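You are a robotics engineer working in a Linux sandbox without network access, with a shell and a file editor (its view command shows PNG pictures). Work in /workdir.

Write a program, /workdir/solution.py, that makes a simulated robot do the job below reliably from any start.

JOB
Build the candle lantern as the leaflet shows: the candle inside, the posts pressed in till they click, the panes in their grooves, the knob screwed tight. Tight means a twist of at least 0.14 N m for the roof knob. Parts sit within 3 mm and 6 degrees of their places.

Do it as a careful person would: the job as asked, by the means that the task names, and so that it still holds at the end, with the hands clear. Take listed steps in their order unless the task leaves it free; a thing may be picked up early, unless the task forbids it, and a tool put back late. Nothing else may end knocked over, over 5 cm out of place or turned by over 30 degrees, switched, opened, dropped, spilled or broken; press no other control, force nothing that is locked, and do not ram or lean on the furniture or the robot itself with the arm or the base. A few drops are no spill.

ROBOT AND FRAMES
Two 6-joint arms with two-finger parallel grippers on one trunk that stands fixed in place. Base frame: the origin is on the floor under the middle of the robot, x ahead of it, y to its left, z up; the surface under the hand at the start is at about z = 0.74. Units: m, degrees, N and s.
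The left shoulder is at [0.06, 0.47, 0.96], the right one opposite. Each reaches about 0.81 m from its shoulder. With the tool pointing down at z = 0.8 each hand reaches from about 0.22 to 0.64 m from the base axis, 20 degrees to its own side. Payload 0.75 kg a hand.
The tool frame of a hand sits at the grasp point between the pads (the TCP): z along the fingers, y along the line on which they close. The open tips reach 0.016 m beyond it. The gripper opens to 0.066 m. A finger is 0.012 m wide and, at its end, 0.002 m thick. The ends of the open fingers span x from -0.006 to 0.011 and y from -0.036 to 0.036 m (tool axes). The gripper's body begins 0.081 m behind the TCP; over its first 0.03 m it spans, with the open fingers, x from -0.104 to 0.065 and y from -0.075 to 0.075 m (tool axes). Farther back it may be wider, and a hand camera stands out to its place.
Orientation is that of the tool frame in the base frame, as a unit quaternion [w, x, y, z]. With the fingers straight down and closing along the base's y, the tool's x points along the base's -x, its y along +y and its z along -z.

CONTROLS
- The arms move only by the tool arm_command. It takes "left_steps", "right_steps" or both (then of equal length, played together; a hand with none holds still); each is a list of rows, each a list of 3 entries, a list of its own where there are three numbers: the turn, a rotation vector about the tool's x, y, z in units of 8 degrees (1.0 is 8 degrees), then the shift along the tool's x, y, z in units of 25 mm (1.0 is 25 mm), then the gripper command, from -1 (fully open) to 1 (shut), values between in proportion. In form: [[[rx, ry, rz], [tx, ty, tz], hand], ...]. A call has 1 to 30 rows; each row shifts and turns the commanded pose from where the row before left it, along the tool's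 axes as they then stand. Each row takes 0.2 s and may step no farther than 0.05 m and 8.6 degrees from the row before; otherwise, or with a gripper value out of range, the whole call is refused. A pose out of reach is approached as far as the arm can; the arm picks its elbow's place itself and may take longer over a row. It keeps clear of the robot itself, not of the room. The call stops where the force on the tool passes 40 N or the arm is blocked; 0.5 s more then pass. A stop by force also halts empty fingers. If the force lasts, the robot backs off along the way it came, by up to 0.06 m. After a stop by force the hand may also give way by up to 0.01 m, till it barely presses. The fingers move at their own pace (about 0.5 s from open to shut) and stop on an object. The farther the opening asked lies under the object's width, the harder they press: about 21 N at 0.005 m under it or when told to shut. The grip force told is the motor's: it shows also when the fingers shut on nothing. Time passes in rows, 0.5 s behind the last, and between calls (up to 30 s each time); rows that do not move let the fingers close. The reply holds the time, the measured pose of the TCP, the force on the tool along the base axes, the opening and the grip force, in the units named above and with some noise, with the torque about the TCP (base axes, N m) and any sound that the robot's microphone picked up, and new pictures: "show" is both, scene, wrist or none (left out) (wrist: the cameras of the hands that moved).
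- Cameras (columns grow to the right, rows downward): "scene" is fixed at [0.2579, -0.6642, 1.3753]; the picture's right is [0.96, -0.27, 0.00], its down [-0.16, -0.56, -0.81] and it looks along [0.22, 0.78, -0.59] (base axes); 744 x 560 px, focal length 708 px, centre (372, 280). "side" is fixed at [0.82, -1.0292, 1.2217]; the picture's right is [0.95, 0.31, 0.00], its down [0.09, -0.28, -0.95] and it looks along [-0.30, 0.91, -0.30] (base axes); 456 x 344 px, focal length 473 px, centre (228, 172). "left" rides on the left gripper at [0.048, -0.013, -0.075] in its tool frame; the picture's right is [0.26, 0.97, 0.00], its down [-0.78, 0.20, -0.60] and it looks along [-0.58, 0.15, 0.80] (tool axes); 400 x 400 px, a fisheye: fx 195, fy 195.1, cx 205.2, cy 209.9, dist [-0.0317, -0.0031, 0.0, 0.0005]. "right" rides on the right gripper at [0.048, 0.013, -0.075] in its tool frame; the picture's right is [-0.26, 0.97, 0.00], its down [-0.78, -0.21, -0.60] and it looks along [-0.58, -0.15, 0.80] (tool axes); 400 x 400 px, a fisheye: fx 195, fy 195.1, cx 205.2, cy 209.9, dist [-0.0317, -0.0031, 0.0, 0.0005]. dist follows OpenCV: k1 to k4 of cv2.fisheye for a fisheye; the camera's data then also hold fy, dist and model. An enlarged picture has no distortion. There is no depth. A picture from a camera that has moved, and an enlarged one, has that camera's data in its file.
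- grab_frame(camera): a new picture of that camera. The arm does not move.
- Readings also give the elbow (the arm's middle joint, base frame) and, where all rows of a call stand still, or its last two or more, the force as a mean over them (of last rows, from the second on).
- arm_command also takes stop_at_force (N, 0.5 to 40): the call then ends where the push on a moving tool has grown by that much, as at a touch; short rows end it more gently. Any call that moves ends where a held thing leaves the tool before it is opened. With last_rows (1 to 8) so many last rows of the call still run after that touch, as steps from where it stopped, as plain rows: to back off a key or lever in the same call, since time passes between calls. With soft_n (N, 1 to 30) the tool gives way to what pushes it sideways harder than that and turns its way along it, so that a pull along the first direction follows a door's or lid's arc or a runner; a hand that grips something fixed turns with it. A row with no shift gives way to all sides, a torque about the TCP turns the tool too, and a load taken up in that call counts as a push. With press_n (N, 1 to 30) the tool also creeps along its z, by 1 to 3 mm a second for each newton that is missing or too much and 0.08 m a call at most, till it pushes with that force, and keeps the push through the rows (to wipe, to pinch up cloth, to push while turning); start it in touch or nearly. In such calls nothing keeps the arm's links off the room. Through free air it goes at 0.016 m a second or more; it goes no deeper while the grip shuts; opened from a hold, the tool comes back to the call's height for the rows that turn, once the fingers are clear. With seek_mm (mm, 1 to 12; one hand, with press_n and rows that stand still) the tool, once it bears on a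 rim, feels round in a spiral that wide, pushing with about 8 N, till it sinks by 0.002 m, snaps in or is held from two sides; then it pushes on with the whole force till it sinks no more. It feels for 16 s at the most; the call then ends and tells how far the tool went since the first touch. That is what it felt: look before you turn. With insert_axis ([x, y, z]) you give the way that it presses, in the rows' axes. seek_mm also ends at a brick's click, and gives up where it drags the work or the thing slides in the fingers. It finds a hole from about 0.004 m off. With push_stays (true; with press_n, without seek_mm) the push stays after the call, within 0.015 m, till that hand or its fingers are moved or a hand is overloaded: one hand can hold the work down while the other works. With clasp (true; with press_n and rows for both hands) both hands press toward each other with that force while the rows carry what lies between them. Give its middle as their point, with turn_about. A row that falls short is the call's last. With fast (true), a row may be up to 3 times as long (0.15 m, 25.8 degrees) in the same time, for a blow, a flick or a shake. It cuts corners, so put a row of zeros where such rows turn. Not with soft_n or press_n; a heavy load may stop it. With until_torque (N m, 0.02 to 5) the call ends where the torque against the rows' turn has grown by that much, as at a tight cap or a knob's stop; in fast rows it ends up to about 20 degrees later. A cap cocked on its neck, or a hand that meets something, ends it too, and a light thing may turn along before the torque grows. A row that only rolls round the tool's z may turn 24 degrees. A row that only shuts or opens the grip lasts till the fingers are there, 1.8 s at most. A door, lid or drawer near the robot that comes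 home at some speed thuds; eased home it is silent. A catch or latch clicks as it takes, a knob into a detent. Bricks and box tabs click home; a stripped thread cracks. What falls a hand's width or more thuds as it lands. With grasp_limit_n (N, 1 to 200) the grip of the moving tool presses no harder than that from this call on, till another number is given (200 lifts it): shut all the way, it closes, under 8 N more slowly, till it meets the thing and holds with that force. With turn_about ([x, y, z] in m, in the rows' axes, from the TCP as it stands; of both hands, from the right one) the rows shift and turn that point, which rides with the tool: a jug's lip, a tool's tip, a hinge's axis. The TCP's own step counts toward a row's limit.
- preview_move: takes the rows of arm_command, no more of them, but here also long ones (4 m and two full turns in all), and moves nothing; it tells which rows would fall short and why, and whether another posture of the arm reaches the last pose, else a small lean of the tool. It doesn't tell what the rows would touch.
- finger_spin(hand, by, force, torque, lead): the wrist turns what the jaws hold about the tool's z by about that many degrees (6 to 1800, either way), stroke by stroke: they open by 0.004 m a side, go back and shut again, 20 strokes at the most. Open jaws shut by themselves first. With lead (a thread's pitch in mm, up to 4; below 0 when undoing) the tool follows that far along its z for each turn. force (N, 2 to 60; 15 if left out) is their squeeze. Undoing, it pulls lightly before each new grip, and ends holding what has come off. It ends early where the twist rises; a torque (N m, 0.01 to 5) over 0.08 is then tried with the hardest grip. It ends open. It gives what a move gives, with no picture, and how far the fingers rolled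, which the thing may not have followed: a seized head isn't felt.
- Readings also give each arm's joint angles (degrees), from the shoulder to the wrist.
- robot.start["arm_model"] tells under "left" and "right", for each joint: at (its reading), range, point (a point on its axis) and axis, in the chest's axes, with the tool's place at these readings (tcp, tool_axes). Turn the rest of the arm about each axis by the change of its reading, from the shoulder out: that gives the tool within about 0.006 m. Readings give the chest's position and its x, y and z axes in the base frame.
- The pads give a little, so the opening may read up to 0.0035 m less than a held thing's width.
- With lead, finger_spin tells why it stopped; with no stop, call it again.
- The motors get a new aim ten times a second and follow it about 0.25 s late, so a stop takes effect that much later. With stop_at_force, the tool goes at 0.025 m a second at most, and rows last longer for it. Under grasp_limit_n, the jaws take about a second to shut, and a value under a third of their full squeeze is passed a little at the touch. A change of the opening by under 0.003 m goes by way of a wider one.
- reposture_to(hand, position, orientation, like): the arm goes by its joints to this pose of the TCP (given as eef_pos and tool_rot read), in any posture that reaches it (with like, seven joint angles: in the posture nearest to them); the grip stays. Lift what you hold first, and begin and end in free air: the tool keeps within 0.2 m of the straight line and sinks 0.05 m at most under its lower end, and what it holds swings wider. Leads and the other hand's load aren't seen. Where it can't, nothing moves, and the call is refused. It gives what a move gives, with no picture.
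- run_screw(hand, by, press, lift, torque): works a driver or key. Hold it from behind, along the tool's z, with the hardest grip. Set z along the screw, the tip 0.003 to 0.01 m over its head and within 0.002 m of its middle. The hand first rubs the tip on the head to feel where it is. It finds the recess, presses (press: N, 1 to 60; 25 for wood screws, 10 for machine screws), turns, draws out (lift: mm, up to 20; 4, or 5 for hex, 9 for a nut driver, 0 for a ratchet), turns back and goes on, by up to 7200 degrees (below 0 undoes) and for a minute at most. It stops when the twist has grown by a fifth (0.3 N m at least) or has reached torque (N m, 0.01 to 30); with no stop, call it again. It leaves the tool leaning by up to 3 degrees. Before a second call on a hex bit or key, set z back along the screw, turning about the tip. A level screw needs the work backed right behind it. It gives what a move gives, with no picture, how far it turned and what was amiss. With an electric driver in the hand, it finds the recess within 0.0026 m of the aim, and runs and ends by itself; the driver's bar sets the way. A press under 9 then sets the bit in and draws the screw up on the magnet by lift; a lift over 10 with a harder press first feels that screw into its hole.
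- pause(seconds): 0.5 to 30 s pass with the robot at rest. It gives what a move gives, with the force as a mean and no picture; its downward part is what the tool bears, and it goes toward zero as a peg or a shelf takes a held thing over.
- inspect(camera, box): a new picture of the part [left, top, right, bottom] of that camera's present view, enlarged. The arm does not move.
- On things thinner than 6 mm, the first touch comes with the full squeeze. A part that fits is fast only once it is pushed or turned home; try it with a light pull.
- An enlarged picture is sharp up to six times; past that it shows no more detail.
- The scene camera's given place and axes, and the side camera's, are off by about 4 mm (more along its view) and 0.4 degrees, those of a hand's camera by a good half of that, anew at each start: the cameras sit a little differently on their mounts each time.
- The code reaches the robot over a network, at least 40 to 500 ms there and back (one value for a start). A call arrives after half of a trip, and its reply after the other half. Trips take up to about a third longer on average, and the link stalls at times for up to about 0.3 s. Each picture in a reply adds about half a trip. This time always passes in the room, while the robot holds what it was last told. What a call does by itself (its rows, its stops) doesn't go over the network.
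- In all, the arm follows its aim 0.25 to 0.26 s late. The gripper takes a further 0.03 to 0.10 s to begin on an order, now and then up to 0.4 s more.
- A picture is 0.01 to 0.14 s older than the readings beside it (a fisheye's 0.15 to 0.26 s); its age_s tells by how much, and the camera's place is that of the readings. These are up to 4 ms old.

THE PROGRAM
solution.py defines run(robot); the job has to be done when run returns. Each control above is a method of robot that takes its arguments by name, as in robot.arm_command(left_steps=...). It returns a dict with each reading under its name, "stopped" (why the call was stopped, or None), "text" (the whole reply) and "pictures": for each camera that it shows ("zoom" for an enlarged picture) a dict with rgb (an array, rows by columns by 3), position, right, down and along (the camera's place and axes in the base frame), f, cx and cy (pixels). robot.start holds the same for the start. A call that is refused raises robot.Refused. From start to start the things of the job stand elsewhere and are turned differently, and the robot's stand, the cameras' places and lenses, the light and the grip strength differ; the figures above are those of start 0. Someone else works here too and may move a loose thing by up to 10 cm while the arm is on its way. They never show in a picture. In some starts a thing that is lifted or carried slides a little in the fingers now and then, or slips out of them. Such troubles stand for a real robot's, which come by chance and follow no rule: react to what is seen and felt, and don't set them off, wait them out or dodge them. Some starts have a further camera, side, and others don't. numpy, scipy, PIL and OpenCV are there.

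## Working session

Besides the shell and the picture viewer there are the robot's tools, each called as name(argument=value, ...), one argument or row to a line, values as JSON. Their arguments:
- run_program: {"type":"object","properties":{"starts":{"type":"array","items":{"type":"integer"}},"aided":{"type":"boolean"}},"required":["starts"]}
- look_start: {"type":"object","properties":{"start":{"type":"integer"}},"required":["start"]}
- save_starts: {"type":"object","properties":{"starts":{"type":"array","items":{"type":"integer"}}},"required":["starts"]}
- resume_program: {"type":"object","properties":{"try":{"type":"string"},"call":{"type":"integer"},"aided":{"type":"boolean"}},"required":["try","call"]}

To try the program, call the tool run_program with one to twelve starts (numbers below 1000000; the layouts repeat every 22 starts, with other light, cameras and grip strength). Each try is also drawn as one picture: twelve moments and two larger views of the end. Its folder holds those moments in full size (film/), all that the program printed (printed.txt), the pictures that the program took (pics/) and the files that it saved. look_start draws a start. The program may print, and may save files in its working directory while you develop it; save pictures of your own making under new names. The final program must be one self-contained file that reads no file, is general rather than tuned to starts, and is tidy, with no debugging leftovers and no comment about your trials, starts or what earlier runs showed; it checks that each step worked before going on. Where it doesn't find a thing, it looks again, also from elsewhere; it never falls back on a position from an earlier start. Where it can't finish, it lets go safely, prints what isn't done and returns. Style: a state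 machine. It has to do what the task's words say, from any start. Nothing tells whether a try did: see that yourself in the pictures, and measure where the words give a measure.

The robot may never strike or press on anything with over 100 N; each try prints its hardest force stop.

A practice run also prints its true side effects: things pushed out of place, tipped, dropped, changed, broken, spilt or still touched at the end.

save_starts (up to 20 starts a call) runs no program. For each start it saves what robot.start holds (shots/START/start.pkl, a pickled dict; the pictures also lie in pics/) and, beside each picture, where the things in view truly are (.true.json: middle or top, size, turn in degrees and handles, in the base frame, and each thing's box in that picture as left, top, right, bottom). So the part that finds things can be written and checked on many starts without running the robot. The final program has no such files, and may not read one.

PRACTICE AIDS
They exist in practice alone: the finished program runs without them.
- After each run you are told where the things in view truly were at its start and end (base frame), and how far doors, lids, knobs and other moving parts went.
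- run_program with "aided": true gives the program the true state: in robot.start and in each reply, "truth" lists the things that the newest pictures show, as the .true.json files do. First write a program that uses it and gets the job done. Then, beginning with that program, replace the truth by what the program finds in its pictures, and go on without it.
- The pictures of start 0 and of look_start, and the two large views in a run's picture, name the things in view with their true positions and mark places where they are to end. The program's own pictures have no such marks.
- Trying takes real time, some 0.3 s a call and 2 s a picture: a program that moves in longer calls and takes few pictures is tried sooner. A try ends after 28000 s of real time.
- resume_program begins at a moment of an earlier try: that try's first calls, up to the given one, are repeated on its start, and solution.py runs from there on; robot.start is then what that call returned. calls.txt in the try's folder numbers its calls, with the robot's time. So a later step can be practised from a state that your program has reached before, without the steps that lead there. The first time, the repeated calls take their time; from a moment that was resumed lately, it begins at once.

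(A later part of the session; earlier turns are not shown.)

```bash
cd /workdir; awk '/plan pane/{f=1} f' runs/034_start63/log.txt | grep -v "other\|haul" | cut -c1-150 | head -60;  grep -E "^(left|right) \[" runs/034_start63/log.txt; grep "track base" runs/034_start63/log.txt | cut -c1-70 | head -28 | tail -12
```

```text
  plan pane seat 0.75 left [475.2 225.3 832.0] yaw -66.3 lean [ 4.  -9.1] -> [305.4 -30.4 850.0] yaw 4.0 lean [9.9 0.7]
  track pane rack 0.86 0.55 252 [ 3.83  5.17 -0.06] [ 0.02 -0.    0.65]
  pinch pane miss [1.3 0.1 1. ] opening 2.0
  hold 1.0 0.6 122 [ 0.12  1.8  -0.37] [-0.32  0.18  0.13] 2.0
-- carry #358 t=767.9
-- align #360 t=776.1
  track base 0.66 0.55 1633 [-3.75 -3.2   0.3 ] [ 0.75  0.73 -1.11]
  hold 0.49 0.26 268 [ 0.08 -0.05  0.06] [-0.11  0.85 -0.28] 2.0
   slid? 0.65 0.41 [2.01 1.27 0.55] [-0.33  0.29  0.55]
  track base 0.63 0.54 1567 [-0.94  0.77 -0.81] [ 0.7   0.68 -0.33]
  hold 0.84 0.54 266 [-1.24  0.98 -0.97] [-0.22 -0.15 -0.3 ] 2.0
  aligned 2.5 [-0.79  0.3   0.01] off [ -0.77   0.34 107.99] [-0.04 -0.14  0.01]
  track base 0.64 0.55 1513 [ 0.17  0.63 -0.37] [ 0.74  0.63 -0.21]
  hold 0.81 0.5 260 [-0.05  0.27  0.26] [-0.58 -0.81 -0.26] 2.0
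  aligned 0.8 [ 0.47 -0.08 -0.2 ] off [  0.46  -0.1  108.2 ] [ 0.04 -0.07 -0.04]
-- insert #378 t=795.6
  lower 91.0 push None: [-7.07 -1.83 95.25] [0.21 0.51 0.82] [ 2.2 -3.1  3.5] 2.0
  track base 0.64 0.53 1436 [ 0.26 -0.93 -0.33] [ 0.29  0.35 -0.79]
  hold 0.64 0.46 276 [-0.3  -0.14  0.07] [-0.45  1.99  0.26] 2.0
   slid? 0.86 0.54 [-2.53 -0.05 -5.61] [-0.09  4.66 -0.17]
  entered [ -0.62  -1.76 101.87] [ 0.78 -4.94  1.35]
retry: pane 1
-- align #382 t=801.0
  track base 0.64 0.55 1667 [-1.09  2.51 -1.13] [0.81 0.67 0.61]
  hold 0.93 0.58 293 [0.64 0.58 0.71] [-0.25 -0.36 -0.11] 2.0
  track base 0.57 0.53 1652 [ 0.11  0.4  -0.57] [ 0.64  0.45 -0.37]
  hold 0.88 0.55 296 [0.49 0.55 0.27] [-0.12  0.67 -0.15] 2.0
  aligned 1.38 [-0.14  0.1  -0.84] off [ -0.14   0.11 108.84] [ 0.03  0.03 -0.06]
  track base 0.62 0.54 1644 [-0.21 -0.03  0.12] [0.71 0.81 0.31]
  hold 0.9 0.56 296 [0.71 0.25 0.53] [-0.54  0.65  0.  ] 2.0
  aligned 0.37 [-0.01 -0.25 -0.54] off [ -0.02  -0.24 108.54] [-0.42  0.05 -0.4 ]
-- insert #394 t=810.9
  lower 91.0 push None: [-7.7  -0.92 99.4 ] [0.62 0.55 0.55] [ 1.8 -1.6  3.5] 2.0
  lower 91.0 push 3: [-11.13  -0.36  97.43] [0.7  0.88 0.42] [ 2.6  1.1 13.2] 2.0
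retry: pane 2
-- align #397 t=818.6
  track base 0.59 0.53 1672 [ 1.11 -0.49 -0.18] [0.69 0.48 0.54]
  hold 0.48 0.42 296 [ 0.38 -0.37  0.29] [-0.48  0.67  0.47] 2.0
   slid? 0.95 0.58 [-0.81  0.4  -0.37] [-0.07  9.62 -0.23]
  track base 0.59 0.57 1711 [-0.18  2.69 -0.66] [1.02 0.49 0.28]
  hold 0.95 0.63 281 [-0.17  0.39  0.2 ] [ 0.14 -0.15 -0.17] 2.0
  aligned 2.59 [-0.06  0.25  0.53] off [ -0.07   1.45 107.47] [0.02 0.06 0.19]
  track base 0.48 0.53 1698 [-1.12 -0.72 -0.13] [ 0.4   0.4  -1.11]
  hold 0.95 0.61 281 [-0.22  0.39  0.24] [ 0.13 -0.1  -0.01] 2.0
  aligned 2.14 [ 0.23 -0.07 -1.98] off [  0.18   1.12 109.98] [ 0.05 -0.11  0.06]
  track base 0.56 0.54 1707 [-0.5   0.67 -0.32] [ 0.67  0.64 -0.23]
  hold 0.94 0.58 280 [-0.31  0.15  0.36] [-0.18 -0.02  0.03] 2.0
  aligned 0.85 [-0.13  0.14 -1.1 ] off [ -0.17   1.34 109.1 ] [0.17 0.06 0.16]
-- insert #415 t=837.4
  lower 91.0 push None: [-6.97  1.43 99.3 ] [ 0.28  0.89 -0.26] [-0.6  5.6  4.3] 2.4
  lower 91.0 push 3: [-10.83   0.29  97.04] [ 0.33  0.87 -0.04] [-0.9  8.9 10.4] 2.3
retry: pane 3
-- align #418 t=844.3
  track base 0.54 0.53 1732 [ 0.32  0.79 -0.33] [ 0.61  0.54 -0.18]
  hold 0.46 0.4 277 [-1.04  0.43  0.46] [ 0.2  -0.46  0.78] 2.3
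   slid? 0.91 0.59 [-1.99  0.81 -1.21] [ 0.16  8.96 -0.1 ]
  track base 0.52 0.52 1638 [-0.83  2.11 -1.22] [ 0.8   0.55 -0.13]
  hold 0.99 0.64 262 [ 0.16 -0.46  0.63] [ 0.1   0.02 -0.24] 2.3
  aligned 3.08 [ 0.18 -0.31  1.08] off [ -0.6   -1.23 106.92] [-0.03 -0.02  0.07]
  track base 0.53 0.53 1656 [-0.15  0.4  -1.36] [ 0.75  0.54 -0.04]
left [ 0.7 -1.2  3.2  1.3  1.   6.6  0.4 -7.9 -2.8  0.4 -0.5  0.  -1.1  4.6 -2.8  0.9  0.3  0.3]
right [ 0.7 -0.1  0.  -1.1  2.3 -0.3  2.4  6.3  2.  -0.  -0.   0.   0.8 -3.6 -3.1 -0.   0.1  0.1]
  track base 0.86 0.74 126 [ 0.29 -0.18  0.34] [0.03 0.01 0.04]
  track base 0.87 0.58 397 [-3.02 -0.4   0.1 ] [0.01 0.12 0.54]
  track base 0.86 0.63 351 [ 3.05  2.26 -0.18] [ 0.04 -0.   -0.93]
  track base 0.93 0.68 222 [ 1.18 -0.15 -0.05] [0.06 0.   0.45]
  track base 0.78 0.59 666 [-2.56 -0.31 -0.52] [0.09 0.11 0.1 ]
  track base 0.66 0.55 1633 [-3.75 -3.2   0.3 ] [ 0.75  0.73 -1.11]
  track base 0.63 0.54 1567 [-0.94  0.77 -0.81] [ 0.7   0.68 -0.33]
  track base 0.64 0.55 1513 [ 0.17  0.63 -0.37] [ 0.74  0.63 -0.21]
  track base 0.64 0.53 1436 [ 0.26 -0.93 -0.33] [ 0.29  0.35 -0.79]
  track base 0.64 0.55 1667 [-1.09  2.51 -1.13] [0.81 0.67 0.61]
  track base 0.57 0.53 1652 [ 0.11  0.4  -0.57] [ 0.64  0.45 -0.37]
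  track base 0.62 0.54 1644 [-0.21 -0.03  0.12] [0.71 0.81 0.31]
```

```bash
cd /workdir && awk '/plan pane/{n++} n>=4' runs/034_start24/log.txt | grep -v "other\|haul\|review" | cut -c1-170 | head -22
```

```text
  plan pane seat 0.53 left [638.8 233.5 831.9] yaw -71.2 lean [  6.3 -18.6] -> [379.5 108.3 849.9] yaw 5.9 lean [19.5  2. ]
  track pane rack 0.99 0.67 223 [1.   1.21 0.46] [ 0.01  0.02 -0.1 ]
  pinch pane miss [-0.1  0.5 -1.3] opening 2.1
  hold 0.95 0.54 155 [0.26 0.09 0.06] [-0.26 -0.12  0.15] 2.1
-- carry #348 t=718.9
   #350 arm_command: heard: thud | stopped in row 9 (left hand): the held thing left the tool; the commanded pose is now the measured one
carry: the left arm stopped in row 9 (left hand): the held thing left the tool; the commanded pose is now the measured one
== state 350 recover t=726.5 cpu=55
  !!TRUTH pane d=55 dz=-154 tilt=0 at [0.42, 0.068, 0.814]
  seek pane 0.08 950 [0.73 0.76 3.  ] [-0.62 -2.14  0.07]
  seek pane 0.2 478 [-2.17  4.91  1.7 ] [3.18 1.66 0.44]
  find pane [(0.11, 'pane rack'), (0.26, 'base')]
recover: not found: pane
== state 370 recover t=771.4 cpu=57
  seek pane 0.1 260 [2.59 1.27 2.02] [ 1.23 -4.94 -2.68]
  seek pane 0.14 389 [-1.48 -1.47 -4.41] [-1.54  1.12  0.57]
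  find pane [(0.13, 'pane rack'), (0.23, 'base')]
recover: not found: pane
== state 392 recover t=831.0 cpu=58
  seek pane 0.11 865 [1.31 0.31 9.38] [-4.48 -2.92 -0.62]
  seek pane 0.21 504 [-4.99 -1.05  0.75] [-0.48  3.06  1.08]
  find pane [(0.13, 'pane rack'), (0.3, 'base')]
```

```bash
cd /workdir && ls && wc -l src/*.py && ls runs | tail -20 && cat build.py
```

```text
build.py
dev
montage.py
pics
runs
shots
solution.py
src
start0
tmp
  110 src/10_geometry.py
  270 src/20_shapes.py
  222 src/30_vision.py
  277 src/40_arm.py
  179 src/50_world.py
  103 src/55_find.py
  347 src/60_plan.py
  189 src/70_work.py
  466 src/90_machine.py
 2163 total
032_start5
032_start6
032_start7
032_start8
033_start10
033_start12
033_start13
033_start16
033_start4
033_start6
033_start7
033_start9
034_start24
034_start33
034_start36
034_start38
034_start39
034_start40
034_start51
034_start63
"""build.py [experiment.py [run_dir call]] : writes solution.py"""
import glob,sys,base64
s=''.join(open(f).read() for f in sorted(glob.glob('/workdir/src/*.py')))
if len(sys.argv)>1:
    s+=open('/workdir/dev/harness.py').read()
    if len(sys.argv)>2:
        s+="import base64\nSTATE=base64.b64decode(%r)\nCALL=%s\n"%(base64.b64encode(open(f'/workdir/runs/{sys.argv[2]}/state_{sys.argv[3]}.pkl','rb').read()),sys.argv[3])
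    else: s+="STATE=None\nCALL=0\n"
    s+=open(sys.argv[1]).read()
if len(sys.argv)==1: s=''.join(l for l in s.splitlines(True) if not l.rstrip().endswith('#D'))
compile(s,'solution.py','exec')
open('/workdir/solution.py','w').write(s)
```

```bash
cd /workdir && cat src/10_geometry.py src/20_shapes.py
```

```text
import math

import cv2
import numpy as np
from scipy.spatial import ConvexHull, cKDTree
from scipy.spatial.transform import Rotation

MM = 0.001
DEG = math.pi / 180
UP = np.array([0.0, 0.0, 1.0])
TABLE = 0.74


# ---------------------------------------------------------------- geometry

def norm(v):
    return float(np.linalg.norm(v))


def unit(v):
    return np.asarray(v, float) / max(norm(v), 1e-12)


def wrap(angle, period=2 * math.pi):
    return (angle + period / 2) % period - period / 2


def turn(vector):
    return cv2.Rodrigues(np.array(vector, float))[0]


def turn_vector(R):
    skew = np.array([R[2, 1] - R[1, 2], R[0, 2] - R[2, 0], R[1, 0] - R[0, 1]]) / 2
    cosine = (np.trace(R) - 1) / 2
    if cosine < -0.9:
        return Rotation.from_matrix(R).as_rotvec()
    return unit(skew) * math.atan2(norm(skew), cosine)


def rot_x(a):
    c, s = math.cos(a), math.sin(a)
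    return np.array([[1.0, 0, 0], [0, c, -s], [0, s, c]])


def rot_y(a):
    c, s = math.cos(a), math.sin(a)
    return np.array([[c, 0, s], [0, 1.0, 0], [-s, 0, c]])


def rot_z(a):
    c, s = math.cos(a), math.sin(a)
    return np.array([[c, -s, 0], [s, c, 0], [0, 0, 1.0]])


def pose(p=(0, 0, 0), R=None):
    T = np.eye(4)
    T[:3, 3] = p
    if R is not None:
        T[:3, :3] = R
    return T


def upright(x, y, z, yaw=0.0):
    return pose((x, y, z), rot_z(yaw))


def inv(T):
    return pose(-T[:3, :3].T @ T[:3, 3], T[:3, :3].T)


def apply(T, points):
    return np.asarray(points) @ T[:3, :3].T + T[:3, 3]


def shifted(T, shift):
    return pose(T[:3, 3] + shift, T[:3, :3])


def lifted(T, height):
    return shifted(T, UP * height)


def nudged(T, step):
    """T shifted by step[:3] and turned by step[3:], both along its own axes."""
    return T @ pose(step[:3], turn(step[3:]))


def gap(A, B):
    """The step that nudges A into B."""
    D = inv(A) @ B
    return np.r_[D[:3, 3], turn_vector(D[:3, :3])]


def adjoint(T):
    """Carries a small step along T's own axes over to the frame in which T is given."""
    A = np.kron(np.eye(2), T[:3, :3])
    A[:3, 3:] = np.cross(T[:3, 3], T[:3, :3].T).T
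    return A


def yaw_of(T):
    return math.atan2(T[1, 0] - T[0, 1], T[0, 0] + T[1, 1])


def lean_of(T):
    return math.acos(min(1.0, max(-1.0, T[2, 2])))


def apart(A, B):
    return norm(A[:2, 3] - B[:2, 3])


# ---------------------------------------------------------------- the parts' shapes

class Shape:
    """Edges, round flanks and convex solids of a part. Given in mm, kept in m; z is up from its seat."""

    def __init__(self, spacing=3.0, clear=False):
        self.spacing, self.clear = spacing, clear
        self.corners = np.zeros((0, 3))
        self.points = np.zeros((0, 3))
        self.tangents = np.zeros((0, 3))
        self.weights = np.zeros(0)
        self.ids = np.zeros(0, int)
        self.flanks = []
        self.solids = []
        self.middle, self.radius = np.zeros(3), 0.0

    def _edge(self, points, tangents, weight):
        self.ids = np.r_[self.ids, np.full(len(points), len(self.ids))]
        self.points = np.vstack([self.points, points * MM])
        self.tangents = np.vstack([self.tangents, tangents])
        self.weights = np.r_[self.weights, np.full(len(points), weight)]

    def line(self, a, b, weight=1.0, trim=1.0, spacing=None):
        a, b = np.array(a, float), np.array(b, float)
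        length = norm(b - a)
        count = max(2, round((length - 2 * trim) / (spacing or self.spacing)) + 1)
        along = np.linspace(trim, length - trim, count)[:, None]
        self._edge(a + unit(b - a) * along, np.tile(unit(b - a), (count, 1)), weight)

    def rectangle(self, hx, hy, z, at=(0, 0), **how):
        corners = [(at[0] + sx * hx, at[1] + sy * hy, z) for sx, sy in CORNERS]
        for k in range(4):
            self.line(corners[k - 1], corners[k], **how)

    def circle(self, radius, z, at=(0, 0), weight=1.0):
        count = max(12, round(2 * math.pi * radius / self.spacing))
        a = np.arange(count) * 2 * math.pi / count
        self._edge(np.c_[at[0] + radius * np.cos(a), at[1] + radius * np.sin(a), np.full(count, z)],
                   np.c_[-np.sin(a), np.cos(a), np.zeros(count)], weight)

    def flank(self, radius, low, high, at=(0, 0), weight=1.0):
        heights = np.linspace(low, high, max(3, round((high - low) / self.spacing) + 1))
        self.flanks.append((np.array(at) * MM, radius * MM, heights * MM, weight))

    def hull(self, corners):
        corners = np.array(corners, float) * MM
        self.solids.append(np.unique(ConvexHull(corners).equations.round(7), axis=0))
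        self.corners = np.vstack([self.corners, corners])
        self.middle = (self.corners.min(0) + self.corners.max(0)) / 2
        self.radius = np.linalg.norm(self.corners - self.middle, axis=1).max()

    def block(self, hx, hy, low, high, at=(0, 0)):
        self.hull([(at[0] + sx * hx, at[1] + sy * hy, z) for sx, sy in CORNERS for z in (low, high)])

    def drum(self, radius, low, high):
        self.hull([(radius * math.cos(a), radius * math.sin(a), z)
                   for a in np.arange(12) * math.pi / 6 for z in (low, high)])

    def samples(self, eye):
        """Edge points with tangents, weights and edge numbers; round flanks as seen from eye."""
        parts = [(self.points, self.tangents, self.weights, self.ids)]
        for k, (at, radius, heights, weight) in enumerate(self.flanks):
            d = eye[:2] - at
            if norm(d) > 1.05 * radius:
                for side in (-1, 1):
                    a = math.atan2(d[1], d[0]) + side * math.acos(radius / norm(d))
                    xy = at + radius * np.array([math.cos(a), math.sin(a)])
                    n = len(heights)
                    parts.append((np.c_[np.tile(xy, (n, 1)), heights], np.tile(UP, (n, 1)),
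                                  np.full(n, weight), np.full(n, -4 * k - side - 2)))
        return [np.concatenate(column) for column in zip(*parts)]

    def hides(self, points, eye, margin=0.0):
        """Which points lie behind one of the solids, swollen by the margin, seen from eye."""
        hidden = np.zeros(len(points), bool)
        rays = eye - points
        share = np.clip(((self.middle - points) * rays).sum(1) / (rays * rays).sum(1), 0, 1)
        if not (np.linalg.norm(points + share[:, None] * rays - self.middle, axis=1) < self.radius + margin).any():
            return hidden
        for planes in self.solids:
            depth = points @ planes[:, :3].T + planes[:, 3] + 0.15 * MM - margin
            rate = rays @ planes[:, :3].T
            rate[np.abs(rate) < 1e-12] = 1e-12
            t = -depth / rate
            enter = np.where(rate < 0, t, 0).max(axis=1)
            leave = np.where(rate > 0, t, 1).min(axis=1)
            hidden |= np.maximum(enter, 0) < np.minimum(leave, 1)
        return hidden

    def distance(self, points):
        """How near the nearest of the points comes to the solids, at the least."""
        if not len(points):
            return 1.0
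        return min((points @ planes[:, :3].T + planes[:, 3]).max(axis=1).min() for planes in self.solids)


CORNERS = ((1, 1), (-1, 1), (-1, -1), (1, -1))
POST_SPAN = 44.0
BASE_TOP = 24.0
RECESS_DEPTH = 4.0
SOCKET_FLOOR = 3.0
POST_TOP = 102.0
TENON = 12.0
FRAME_TOP = 12.0
SPIGOT = 7.0
CHIMNEY_TOP = 55.0
STUD_TOP = 64.0
KNOB_TOP = 23.0
RACK_SPAN = 30.0
RACK_TOP = 20.0
SLOTS = (-60.0, -20.0, 20.0, 60.0)
SLOT_FLOOR = 6.0


def base_shape():
    s = Shape(4.0)
    s.rectangle(66, 66, BASE_TOP, trim=7)
    s.rectangle(66, 66, 0, trim=7, weight=0.4)
    s.circle(23.7, BASE_TOP)
    for sx, sy in CORNERS:
        s.rectangle(5.3, 5.3, BASE_TOP, (sx * POST_SPAN, sy * POST_SPAN), trim=2, spacing=2)
    s.block(66, 62, 0, BASE_TOP)
    s.block(62, 66, 0, BASE_TOP)
    return s


def socket_shape():
    s = Shape(2.5)
    s.circle(23, 16)
    s.circle(21.4, 16, weight=0.5)
    s.circle(23, 0.3, weight=0.7)
    s.flank(23, 2, 14)
    s.drum(23.3, 0, 15.6)
    return s


def candle_shape():
    s = Shape(2.5)
    s.circle(18, 62, weight=0.7)
    s.circle(19.5, 60.6, weight=0.5)
    s.circle(19.5, 1, weight=0.7)
    s.flank(19.5, 4, 58)
    s.drum(19.7, 0, 60.6)
    return s


def post_shape():
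    s = Shape(4.0)
    for sx, sy in CORNERS:
        s.line((9 * sx, 9 * sy, 0), (9 * sx, 9 * sy, POST_TOP), trim=3)
        s.block(3.4, 3.4, 0, POST_TOP, (5.6 * sx, 5.6 * sy))
        for a, b in ((9, 2.2), (2.2, 9)):
            s.line((a * sx, b * sy, 0), (a * sx, b * sy, POST_TOP - 8), trim=3)
        for z, inner in ((0, 2.2), (POST_TOP, 3.4)):
            s.line((9 * sx, inner * sy, z), (9 * sx, 9 * sy, z), spacing=1.5)
            s.line((inner * sx, 9 * sy, z), (9 * sx, 9 * sy, z), spacing=1.5)
    s.block(5, 5, 0, POST_TOP)
    s.flank(3, POST_TOP + 1.5, POST_TOP + 6.5)
    return s


def pane_shape():
    """The pane stands along x; y is through the glass."""
    s = Shape(2.0, clear=True)
    corners = [(38.5, 0), (38.5, 100), (-38.5, 100), (-38.5, 0)]
    for (x0, z0), (x1, z1) in zip(corners, corners[1:] + corners[:1]):
        s.line((x0, -1.5, z0), (x0, 1.5, z0), trim=0.8, spacing=0.35)
        for y in (-1.5, 1.5):
            s.line((x0, y, z0), (x1, y, z1), trim=1.5)
    s.block(38.5, 1.5, 0, 100)
    return s


def frame_shape():
    s = Shape(3.5)
    for z, weight in ((FRAME_TOP, 1.0), (0, 0.5)):
        s.rectangle(55, 55, z, trim=6, weight=weight)
        s.rectangle(33, 33, z, trim=2, weight=weight)
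    for sx, sy in CORNERS:
        s.circle(3.7, FRAME_TOP, (sx * POST_SPAN, sy * POST_SPAN))
    for side in (-44, 44):
        s.block(11, 52, 0, FRAME_TOP, (side, 0))
        s.block(52, 11, 0, FRAME_TOP, (0, side))
    return s


def roof_shape():
    s = Shape(3.5)
    eaves, ridge = SPIGOT + 3.5, 33.5
    s.rectangle(58, 58, eaves, trim=3)
    s.rectangle(58, 58, SPIGOT, trim=3, weight=0.5)
    s.rectangle(19.7, 19.7, ridge, trim=3, weight=0.4)
    for sx, sy in CORNERS:
        s.line((58 * sx, 58 * sy, eaves), (19.7 * sx, 19.7 * sy, ridge), trim=4, weight=0.6)
    s.circle(16.2, CHIMNEY_TOP - 0.4, weight=0.4)
    s.flank(17, ridge + 2, CHIMNEY_TOP - 3, weight=0.6)
    s.flank(3, CHIMNEY_TOP + 1.5, STUD_TOP - 2)
    s.circle(2.4, STUD_TOP - 0.3, weight=0.4)
    s.hull([(h * sx, h * sy, z) for sx, sy in CORNERS for h, z in ((58, SPIGOT), (58, eaves), (19.7, ridge))])
    s.drum(17, ridge, CHIMNEY_TOP - 1)
    return s


def knob_shape():
    s = Shape(2.0)
    s.circle(13.3, 19.3)
    s.circle(11, 21.9, weight=0.5)
    s.circle(13.3, 9.7)
    s.circle(9, 0.3, weight=0.4)
    s.flank(13.3, 11, 18)
    s.drum(13.5, 9.7, 19.3)
    s.drum(11.2, 18, 21.9)
    s.drum(9, 0, 10)
    return s


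def post_rack_shape():
    s = Shape(4.0)
    s.rectangle(52, 52, RACK_TOP, trim=7)
    s.rectangle(52, 52, 0, trim=7, weight=0.5)
    s.block(52, 48, 0, RACK_TOP)
    s.block(48, 52, 0, RACK_TOP)
    return s


def pane_rack_shape():
    """The slots run along x."""
    s = Shape(4.0)
    s.rectangle(52, 78, 24, trim=7)
    s.rectangle(52, 78, 0, trim=7, weight=0.5)
    for y in SLOTS:
        for side in (-2, 2):
            s.line((-40, y + side, 24), (40, y + side, 24), trim=3, weight=0.6, spacing=6)
    s.block(52, 74, 0, 24)
    s.block(48, 78, 0, 24)
    return s


def finger_shape(side):
    """One finger in the tool's axes, its pad at y = 0."""
    s = Shape()
    rings = ((17, -7, 10, 3), (-42, -14, 25, 24), (-72, -18, 27, 26))
    s.hull([(x, side * y, z) for z, back, front, thick in rings for x in (back, front) for y in (-0.5, thick)])
    s.hull([(x, side * y, z) for x in (15, 33) for y in (2, 23) for z in (-43, -66)])
    return s


def palm_shape():
    """The fingers' rail, the bracket behind it and the wrist, in the tool's axes."""
    s = Shape()
    s.block(29, 76, -97, -73, (3, 0))
    s.block(42, 26, -140, -96, (-66, 0))
    s.block(36, 36, -230, -97)
    return s


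def lens_shape(side):
    s = Shape()
    s.block(13, 13, -95, -69, (54, -13 * side))
    return s


FINGERS = {side: finger_shape(side) for side in (-1, 1)}
LENSES = {side: lens_shape(side) for side in (-1, 1)}
PALM = palm_shape()
SHAPES = {"base": base_shape(), "socket": socket_shape(), "candle": candle_shape(), "post": post_shape(),
          "pane": pane_shape(), "frame": frame_shape(), "roof": roof_shape(), "knob": knob_shape(),
          "post rack": post_rack_shape(), "pane rack": pane_rack_shape()}
```

```bash
cd /workdir && cat src/30_vision.py src/40_arm.py
```

```text
# ---------------------------------------------------------------- pictures and edge fitting

EDGE_TRUST = 0.5
WIDTHS = np.array([0.6, 0.45, 0.35])


class View:
    """A picture with its lens; T is the camera's pose (x right, y down, z along the view)."""

    def __init__(self, data):
        self.rgb = np.ascontiguousarray(data["rgb"])
        self.height, self.width = self.rgb.shape[:2]
        self.f = np.array([data["f"], data.get("fy", data["f"])])
        self.centre = np.array([data["cx"], data["cy"]]) - 0.5
        self.dist = data.get("dist") if data.get("model") == "fisheye" else None
        axes = np.array([data["right"], data["down"], data["along"]], float).T
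        self.T = pose(data["position"], Rotation.from_matrix(axes).as_matrix())
        self.tone = cv2.GaussianBlur(np.sqrt(self.rgb.astype(np.float32) + 12) * 16, (0, 0), 0.7)
        self.blockers = []
        self.owner = self.q = None
        self._slopes = {}

    def _bent(self, theta):
        k, t2 = self.dist, theta * theta
        return theta * (1 + t2 * (k[0] + t2 * (k[1] + t2 * (k[2] + t2 * k[3]))))

    def pixels(self, local):
        """Pixels of points given in the camera's frame."""
        if self.dist is None:
            return local[..., :2] / np.maximum(local[..., 2:], 1e-4) * self.f + self.centre
        r = np.maximum(np.hypot(local[..., :1], local[..., 1:2]), 1e-9)
        return local[..., :2] / r * self._bent(np.arctan2(r, local[..., 2:])) * self.f + self.centre

    def project(self, points):
        return self.pixels(apply(inv(self.T), points))

    def rays(self, pixels):
        xy = (np.asarray(pixels, float) - self.centre) / self.f
        z = np.ones_like(xy[..., :1])
        if self.dist is not None:
            r = np.maximum(np.linalg.norm(xy, axis=-1, keepdims=True), 1e-9)
            theta = r.copy()
            for _ in range(6):
                theta += r - self._bent(theta)
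            xy, z = xy / r * np.sin(theta), np.cos(theta)
        return np.concatenate([xy, z], axis=-1) @ self.T[:3, :3].T

    def on_level(self, pixels, z):
        rays = self.rays(pixels)
        return self.T[:3, 3] + rays * (z - self.T[2, 3]) / np.minimum(rays[..., 2:], -1e-3)

    def shows(self, pixels, margin=4):
        ok = ((pixels > margin) & (pixels < (self.width - 1 - margin, self.height - 1 - margin))).all(axis=-1)
        if self.dist is not None:
            ok &= np.linalg.norm(pixels - self.centre, axis=-1) < 0.49 * self.width
        return ok

    def box(self, points):
        """A box of the picture's proportions, within the picture, round those points."""
        pixels, size = self.project(points), np.array([self.width, self.height])
        share = np.clip(((pixels.max(0) - pixels.min(0) + 16) / size).max(), 1 / 6, 0.95 if self.dist is None else 0.7)
        corner = np.clip((pixels.max(0) + pixels.min(0) - share * size) / 2, 0, (1 - share) * size)
        return [int(a) for a in np.r_[corner, corner + share * size]]

    def slopes(self, blur):
        """The colour gradient's structure tensor (xx, xy, yy) at that blur."""
        if blur not in self._slopes:
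            smooth = cv2.GaussianBlur(self.tone, (0, 0), blur)
            gx, gy = (cv2.Sobel(smooth, cv2.CV_32F, *d) * (0.125 * math.hypot(blur, 1)) for d in ((1, 0), (0, 1)))
            self._slopes[blur] = np.dstack([(gx * gx).sum(2), (gx * gy).sum(2), (gy * gy).sum(2)])
        return self._slopes[blur]


class Outline:
    """The edge points of some bodies that a view shows, in the frame of the group that they form."""

    def __init__(self, view, group, T, others=(), margin=0.0):
        eye = view.T[:3, 3]
        placed = [(shape, T @ local) for shape, local in group]
        columns = []
        for k, (shape, local) in enumerate(group):
            points, tangents, weights, ids = shape.samples(apply(inv(T @ local), eye))
            columns.append((apply(local, points), tangents @ local[:3, :3].T, weights, ids + 10000 * k))
        self.view = view
        self.points, self.tangents, self.weights, self.ids = (np.concatenate(c) for c in zip(*columns))
        world = apply(T, self.points)
        keep = view.shows(view.project(world)) & (apply(inv(view.T), world)[:, 2] > 0.01)
        for k, (shape, where) in enumerate(placed + [body for body in others if not body[0].clear] + view.blockers):
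            back = inv(where)
            keep[keep] = ~shape.hides(apply(back, world[keep]), apply(back, eye), margin * (k >= len(placed)))
        self._keep(keep)
        self.lay(T)
        self._keep(self.stretch > 0.2 * view.f[0] / np.linalg.norm(apply(T, self.points) - eye, axis=1))
        self.lay(T)

    def _keep(self, keep):
        self.points, self.tangents, self.weights, self.ids = (
            a[keep] for a in (self.points, self.tangents, self.weights, self.ids))

    def __len__(self):
        return len(self.points)

    def at(self, T):
        return self.view.project(apply(T, self.points))

    def lay(self, T):
        self.pixels = self.at(T)
        along = self.view.project(apply(T, self.points + self.tangents * 1e-4)) - self.pixels
        self.stretch = np.linalg.norm(along, axis=1) / 1e-4
        self.along = along / np.maximum(self.stretch, 1e-9)[:, None] / 1e-4
        self.normals = self.along[:, ::-1] * (1, -1)

    def crowding(self, limit=2.5):
        """True where another edge runs alongside within so many pixels, so that the two blur together."""
        pairs = cKDTree(self.pixels).query_pairs(10, output_type="ndarray")
        a, b = pairs.T
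        close = ((self.ids[a] != self.ids[b]) & (np.abs((self.along[a] * self.along[b]).sum(1)) > 0.95)
                 & (np.abs(((self.pixels[a] - self.pixels[b]) * self.normals[a]).sum(1)) < limit))
        crowded = np.zeros(len(self), bool)
        crowded[a[close]] = crowded[b[close]] = True
        return crowded

    def scores(self, poses, blur):
        """How well the picture's edges match the outline at each of the poses, from 0 to 1."""
        if len(self) < 5:
            return np.zeros(len(poses))
        every = slice(None, None, 1 + len(self) // 260)
        local = inv(self.view.T) @ np.asarray(poses)
        pixels = self.view.pixels(self.points[every] @ local[:, :3, :3].transpose(0, 2, 1) + local[:, None, :3, 3])
        u = np.clip(np.rint(pixels[..., 0]).astype(int), 0, self.view.width - 1)
        v = np.clip(np.rint(pixels[..., 1]).astype(int), 0, self.view.height - 1)
        s = self.view.slopes(blur)[v, u]
        nx, ny = self.normals[every].T
        across = np.maximum(s[..., 0] * nx * nx + 2 * s[..., 1] * nx * ny + s[..., 2] * ny * ny, 0)
        total = s[..., 0] + s[..., 2] + 1e-6
        size = np.sqrt(across)
        return (size / (size + 6) * (across / total) ** 3) @ self.weights[every] / self.weights[every].sum()

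    def find_edges(self, reach, floor=2.0):
        """For each point, the offsets along its normal and the strengths of the clearest edges nearby."""
        steps = np.arange(-reach - 1.5, reach + 1.6, 0.5)
        line = self.pixels[:, None] + steps[:, None] * self.normals[:, None]
        profile = 0
        for side in (-1.5, 0, 1.5):
            grid = (line + side * self.along[:, None]).astype(np.float32)
            profile = profile + cv2.remap(self.view.tone, grid, None, cv2.INTER_CUBIC,
                                          borderMode=cv2.BORDER_REPLICATE) / 3
        slope = np.linalg.norm(profile[:, 2:] - profile[:, :-2], axis=2)
        before, here, after = slope[:, :-2], slope[:, 1:-1], slope[:, 2:]
        peak = (here >= before) & (here > after) & (here > floor)
        offsets = steps[2:-2] + 0.25 * (after - before) / np.maximum(2 * here - before - after, 1e-6)
        strengths = np.where(peak, here, 0)
        best = np.argsort(-strengths, axis=1)[:, :4]
        return np.take_along_axis(offsets, best, 1), np.take_along_axis(strengths, best, 1)


class Evidence:
    """The picture's edges near an outline, and the step toward them that they ask of the group."""

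    def __init__(self, outline, reach):
        self.outline = outline
        self.weights = outline.weights * np.where(outline.crowding(), 0.3, 1.0)
        self.offsets, self.strengths = outline.find_edges(reach)

    def weigh(self, T, width):
        """Gives the information, the pull, and the weight of the points that lie on an edge."""
        o = self.outline
        camera = inv(o.view.T) @ T
        local = apply(camera, o.points)
        now = o.view.pixels(local)
        across = np.stack([((o.view.pixels(local + axis * 1e-5) - now) * o.normals).sum(1) / 1e-5
                           for axis in camera[:3, :3].T], axis=1)
        J = np.hstack([across, np.cross(o.points, across)])
        misses = self.offsets - ((now - o.pixels) * o.normals).sum(1)[:, None]
        likely = self.strengths / (self.strengths + 8) * np.exp(-0.5 * (misses / width) ** 2)
        share = likely / (likely.sum(1, keepdims=True) + 0.06) * self.weights[:, None] * EDGE_TRUST
        hits = self.weights @ ((np.abs(misses) < 1.0) & (self.strengths > 0)).any(1)
        return J.T @ (J * share.sum(1)[:, None]), J.T @ (share * misses).sum(1), hits


class Fit:
    """A fitted pose, the number of outline points in view, the share of them on edges, and how clear these are."""

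    def __init__(self, T, count=0, support=0.0, match=0.0):
        self.T, self.count, self.support, self.match = T, count, support, match


def refine(views, group, T, spread, others=(), prior=None, reaches=(6, 4, 2.5, 2)):
    """Fits a rigid group's pose to the edges. spread: how far it may lie from prior, along its own axes."""
    prior = T if prior is None else prior
    stiffness = np.diag(1 / np.square(spread))
    for reach in reaches:
        outlines = [Outline(view, group, T, others) for view in views]
        found = [Evidence(outline, reach) for outline in outlines if len(outline) >= 5]
        if not found:
            return Fit(T)
        for width in WIDTHS * reach:
            information, pull, hits = (sum(column) for column in zip(*(e.weigh(T, width) for e in found)))
            T = nudged(T, np.linalg.solve(information + stiffness, pull + stiffness @ gap(T, prior)))
    return Fit(T, sum(len(e.weights) for e in found), hits / sum(e.weights.sum() for e in found),
               mean_scores(outlines, [T], 1)[0])


def mean_scores(outlines, poses, blur):
    return sum(o.scores(poses, blur) * len(o) for o in outlines) / max(sum(len(o) for o in outlines), 1)


def sweep(views, group, T, radius, step, yaws=(0.0,), others=(), blur=1.5):
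    """The best match of the outline among level shifts and turns of T, and its score."""
    span = np.arange(-radius, radius + 1e-9, step)
    shifts = np.array([(x, y, 0) for x in span for y in span if math.hypot(x, y) < radius + step / 2])
    best = (-1.0, T)
    for yaw in yaws:
        start = pose(T[:3, 3], rot_z(yaw) @ T[:3, :3])
        poses = np.repeat(start[None], len(shifts), axis=0)
        poses[:, :3, 3] += shifts
        scores = mean_scores([Outline(view, group, start, others) for view in views], poses, blur)
        if scores.max() > best[0]:
            best = (scores.max(), poses[scores.argmax()])
    return best[1], best[0]


# ---------------------------------------------------------------- the arms

UPPER_ARM, FOREARM, WRIST = 0.30594, 0.3, 0.1998
TOOL_AXES = np.array([[0, 0, 1.0], [0, 1, 0], [-1, 0, 0]])
JOINT_LOW = np.array([-150, -150, 16, -110, 14, -170]) * DEG
JOINT_HIGH = np.array([150, -9.2, 150, 110, 122, 170]) * DEG
STIFFNESS = np.array([4.0, 5.0, 4.5, 2.0, 2.8, 1.0]) / DEG
FULL_OPENING = 0.066


class Trouble(Exception):
    """A step did not go as planned; the state machine looks again and decides anew."""


def forward(q):
    """The tool's pose from the shoulder."""
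    upper = rot_z(q[0]) @ rot_y(q[1])
    lower = upper @ rot_y(q[2])
    hand = lower @ rot_x(q[3]) @ rot_y(q[4]) @ rot_x(q[5])
    return pose(UPPER_ARM * upper[:, 0] + FOREARM * lower[:, 0] + WRIST * hand[:, 0], hand @ TOOL_AXES)


def backward(T):
    """The elbow-up joint angles for a tool pose from the shoulder; the elbow is straight where it is too far."""
    x, y, z = T[:3, 3] - WRIST * T[:3, 2]
    bend = (x * x + y * y + z * z - UPPER_ARM ** 2 - FOREARM ** 2) / (2 * UPPER_ARM * FOREARM)
    elbow = math.acos(min(1.0, max(-1.0, bend)))
    swing = math.atan2(y, x)
    lift = -math.atan2(z, math.hypot(x, y)) - math.atan2(FOREARM * math.sin(elbow), UPPER_ARM + FOREARM * math.cos(elbow))
    M = (rot_z(swing) @ rot_y(lift + elbow)).T @ T[:3, :3] @ TOOL_AXES.T
    return np.array([swing, lift, elbow, math.atan2(M[1, 0], -M[2, 0]), math.acos(min(1.0, max(-1.0, M[0, 0]))),
                     math.atan2(M[0, 1], M[0, 2])])


def pointing(heading, pitch=0.0):
    """The tool's axes with the fingers down, leaning by pitch toward heading and closing across it."""
    return rot_z(heading) @ rot_y(-pitch) @ np.diag([-1.0, 1, -1])


def levers(q):
    """How the tool shifts and turns along its own axes for a turn of each joint."""
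    here = forward(q)
    return np.stack([gap(here, forward(q + d)) for d in np.eye(6) * 1e-6], axis=1) / 1e-6


class Friction:
    """Learns where the joints come to rest: at their aim plus sag, short of it by drag in the way they came."""

    REVERSAL = np.array([0.08, 0.1, 0.15, 0.12, 0.15, 0.12]) * DEG
    DRIFT = np.r_[0.2, 0.4, 0.4, 0.4, 0.4, 0.4, 0.02, 0.08, 0.04, 0.02, 0.02, 0.02] * DEG
    SCATTER = np.r_[[0.5 * MM] * 3, [0.17 * DEG] * 3]

    def __init__(self):
        self.sag = np.array([0, 0.65, 0, 0, 0, 0]) * DEG
        self.drag = np.array([0.14, 0.78, 0.36, 0.2, 0.25, 0.15]) * DEG
        self.doubt = np.diag((2 * self.DRIFT) ** 2)

    def forget(self, share):
        self.doubt += np.diag(self.DRIFT ** 2) * min(share, 1.0)

    def learn(self, q, miss, ways):
        back = np.linalg.inv(levers(q))
        noise = back @ np.diag(self.SCATTER ** 2) @ back.T + np.diag((0.4 * self.REVERSAL) ** 2)
        H = np.hstack([np.eye(6), -np.diag(ways)])
        gain = self.doubt @ H.T @ np.linalg.inv(H @ self.doubt @ H.T + noise)
        step = gain @ miss
        self.sag = self.sag + step[:6]
        self.drag = np.clip(self.drag + step[6:], 0, 1.5 * DEG)
        self.doubt = self.doubt - gain @ H @ self.doubt


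class Arm:
    """Moves one arm in true poses. Its flaws are the offsets of its joints, its root and its camera."""

    spread = np.r_[[3 * DEG] * 6, [3 * MM] * 3, [0.2 * DEG] * 3, [2.5 * MM] * 3, [0.3 * DEG] * 3]
    jitter = np.r_[[0.25 * MM] * 3, [0.07 * DEG] * 3]

    def __init__(self, robot, name):
        self.robot, self.name = robot, name
        self.side = 1 if name == "left" else -1
        self.shoulder = pose((0.06, 0.47 * self.side, 0.96))
        self.flaws = np.zeros(len(self.spread))
        self.held = self.grasped = None
        self.asked = FULL_OPENING
        self.snaps = 0
        self._read(robot.start)
        self.mount = inv(self.shoulder @ forward(self.q)) @ View(robot.start["pictures"][name]).T
        self.friction = Friction()
        self.aim = self.shoulder @ forward(self.q - self.friction.sag)

    def _read(self, reply):
        w, x, y, z = reply[self.name + "_tool_rot"]
        read = pose(reply[self.name + "_eef_pos"], Rotation.from_quat([x, y, z, w]).as_matrix())
        self.q = backward(inv(self.shoulder) @ read)
        self.opening = reply[self.name + "_gripper_width"]
        self.force = np.array(reply[self.name + "_contact_force"])
        self.twist = float(np.dot(reply[self.name + "_torque"], -self.tool[:3, 2]))
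        self.snaps += "snap" in reply.get("text", "")

    def tool_at(self, q, flaws=None):
        flaws = self.flaws if flaws is None else flaws
        return nudged(self.shoulder, flaws[6:12]) @ forward(q + flaws[:6])

    def camera_at(self, q, flaws=None):
        flaws = self.flaws if flaws is None else flaws
        return nudged(self.tool_at(q, flaws) @ self.mount, flaws[12:])

    @property
    def tool(self):
        return self.tool_at(self.q)

    def joints(self, T):
        return backward(inv(nudged(self.shoulder, self.flaws[6:12])) @ T) - self.flaws[:6]

    def slack(self, T):
        """How far the joint nearest to its limit is from it, in radians; below zero out of reach."""
        q = self.joints(T)
        return float(min((q - JOINT_LOW).min(), (JOINT_HIGH - q).min()))

    def heading_to(self, point):
        return math.atan2(point[1] - self.shoulder[1, 3], point[0] - self.shoulder[0, 3])

    # -- commands

    def _row(self, step):
        grip = float(np.clip(1 - 2 * self.asked / FULL_OPENING, -1, 1))
        return [(step[3:] / (8 * DEG)).tolist(), (step[:3] / (25 * MM)).tolist(), grip]

    def _send(self, rows, options):
        """Plays the rows. True if they ended early at the torque that the options ask for."""
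        size = math.ceil(len(rows) / math.ceil(len(rows) / 30))
        for first in range(0, len(rows), size):
            try:
                reply = self.robot.arm_command(**{self.name + "_steps": rows[first:first + size]}, **options)
            except self.robot.Refused as refusal:
                self.aim = self.shoulder @ forward(self.q)
                raise Trouble(f"the {self.name} arm refused: {refusal}") from refusal
            self._read(reply)
            if reply["stopped"]:
                self.aim = self.shoulder @ forward(self.q)
                if "until_torque" in options and "torque" in reply["stopped"]:
                    return True
                raise Trouble(f"the {self.name} arm {reply['stopped']}")
        return False

    def _aim_at(self, path, options):
        """Aims at the joint angles of the path, one row for each, more where a step is too long."""
        rows = []
        for q in path:
            goal = self.shoulder @ forward(q - self.friction.sag)
            step = gap(self.aim, goal)
            for left in range(max(1, math.ceil(max(norm(step[:3]) / 0.048, norm(step[3:]) / (8.3 * DEG)))), 0, -1):
                step = gap(self.aim, goal) / left
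                rows.append(self._row(step))
                self.aim = nudged(self.aim, step)
        self._send(rows, options)

    def _bend(self, q, force):
        """How much farther the soft joints must aim for the tool to push with that force."""
        return levers(q)[:3].T @ self.tool_at(q)[:3, :3].T @ force / STIFFNESS

    def follow(self, path, free=True, push=None, pull=None, **options):
        """Follows a path of joint angles, each aimed at beyond its friction.

        In free air the miss at its end teaches the friction. push is a force that builds up at the end of the path;
        pull is one that is kept up all the way.
        """
        friction, ways, aims = self.friction, np.zeros(6), []
        for before, q in zip([self.q] + path, path):
            ways = np.clip(ways + (q - before) / friction.REVERSAL, -1, 1)
            aims.append(q + friction.drag * ways)
        friction.forget(0.004 + np.abs(path[-1] - self.q).max() / (40 * DEG))
        if pull is not None:
            aims = [aim + self._bend(path[-1], pull) for aim in aims + aims[-1:]]
        elif push is not None:
            count = 2 + int(norm(push) / 2)
            aims += [aims[-1] + self._bend(path[-1], push) * min(1.0, k / count) for k in range(1, count + 3)]
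        else:
            aims += aims[-1:] * 2 + path[-1:]
        self._aim_at(aims, options)
        if free:
            friction.learn(self.q, self.q - path[-1], ways)

    def haul(self, way, press):
        """Drags what the fingers pinch along tool poses, pulling the harder the more it lags. Gives the last lag."""
        pull = np.zeros(3)
        for k, T in enumerate(way + way[-1:] * 4):
            self.follow(self.line(self.tool, T, 0.02), free=False, pull=pull - press * UP)
            lag = (T[:3, 3] - self.tool[:3, 3]) * (1, 1, 0)
            print("    haul", k, (lag * 1000).round(1), "dz %.1f" % ((self.tool[2, 3] - T[2, 3]) * 1000), pull.round(1), round(press, 1), self.force, round(self.opening * 1000, 1))  #D
            if norm(lag) > 0.04 or (k >= len(way) - 1 and norm(lag) < 0.0045):
                break
            press = min(12.0, press + 2000 * max(0.0, self.tool[2, 3] - T[2, 3] - 0.5 * MM))
            pull = pull + 280 * lag
            pull *= min(1.0, 20 / max(norm(pull), 1e-9))
        return norm(lag)

    def roll(self, angle, step, rests=0, **options):
        """Turns the last joint alone. True if a torque that the options ask for has ended the turn."""
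        count = max(1, math.ceil(abs(angle) / step))
        self.aim = self.aim @ pose(R=rot_z(angle))
        rows = [self._row(np.r_[np.zeros(5), angle / count])] * count + [self._row(np.zeros(6))] * rests
        return self._send(rows, options)

    def relax(self):
        """Stops pushing."""
        self._aim_at([self.q] * 2, {})

    def grip(self, opening, **options):
        self.asked = min(opening, FULL_OPENING)
        self._send([self._row(np.zeros(6))] * 3, options)

    def line(self, start, end, pace):
        """Joint angles along a straight line, so many metres to the row."""
        step = gap(start, end)
        count = max(1, math.ceil(max(norm(step[:3]) / pace, norm(step[3:]) / (4 * pace))))
        return [self.joints(nudged(start, step * k / count)) for k in range(1, count + 1)]

    def glide(self, T, pace=0.01, **how):
        self.follow(self.line(self.tool, T, pace), **how)

    def settle(self, T, within, height, point=(0, 0, 0), tries=6):
        """Comes to rest at T in free air, with that point of the tool's frame so near to its place."""
        for attempt in range(tries + 1):
            miss = apply(T, point) - apply(self.tool, point)
            if (norm(miss[:2]) < within and abs(miss[2]) < height and norm(gap(self.tool, T)[3:]) < 0.8 * DEG
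                    or attempt == tries or attempt >= 3 and norm(miss) > 4 * MM):
                return miss
            self.glide(T, 0.008)

    # -- pictures

    def hand_solids(self, T, opening):
        fingers = [(FINGERS[side], T @ pose((0, side * opening / 2, 0))) for side in (-1, 1)]
        return fingers + [(PALM, T), (LENSES[self.side], T)]

    def _placed(self, data):
        view = View(data)
        view.owner, view.q = self, backward(inv(self.shoulder) @ view.T @ inv(self.mount))
        view.T = self.camera_at(view.q)
        view.blockers = self.hand_solids(self.tool_at(view.q), self.opening)[:3]
        return view

    def look(self):
        return self._placed(self.robot.grab_frame(camera=self.name)["pictures"][self.name])

    def zoom(self, view, points):
        """An enlarged picture round those points of the view."""
        return self._placed(self.robot.inspect(camera=self.name, box=view.box(points))["pictures"]["zoom"])


class Watcher:
    """A camera that is fixed in the room. Its flaws are the error of its given pose."""

    spread = np.r_[4 * MM, 4 * MM, 8 * MM, [0.4 * DEG] * 3]
    jitter = np.r_[[0.05 * MM] * 3, [0.005 * DEG] * 3]

    def __init__(self, robot, name):
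        self.robot, self.name = robot, name
        self.flaws = np.zeros(6)

    def camera_at(self, given, flaws=None):
        return nudged(given, self.flaws if flaws is None else flaws)

    def _placed(self, data):
        view = View(data)
        view.owner, view.q = self, view.T
        view.T = self.camera_at(view.q)
        return view

    def look(self):
        return self._placed(self.robot.grab_frame(camera=self.name)["pictures"][self.name])

    def zoom(self, view, points):
        return self._placed(self.robot.inspect(camera=self.name, box=view.box(points))["pictures"]["zoom"])
```

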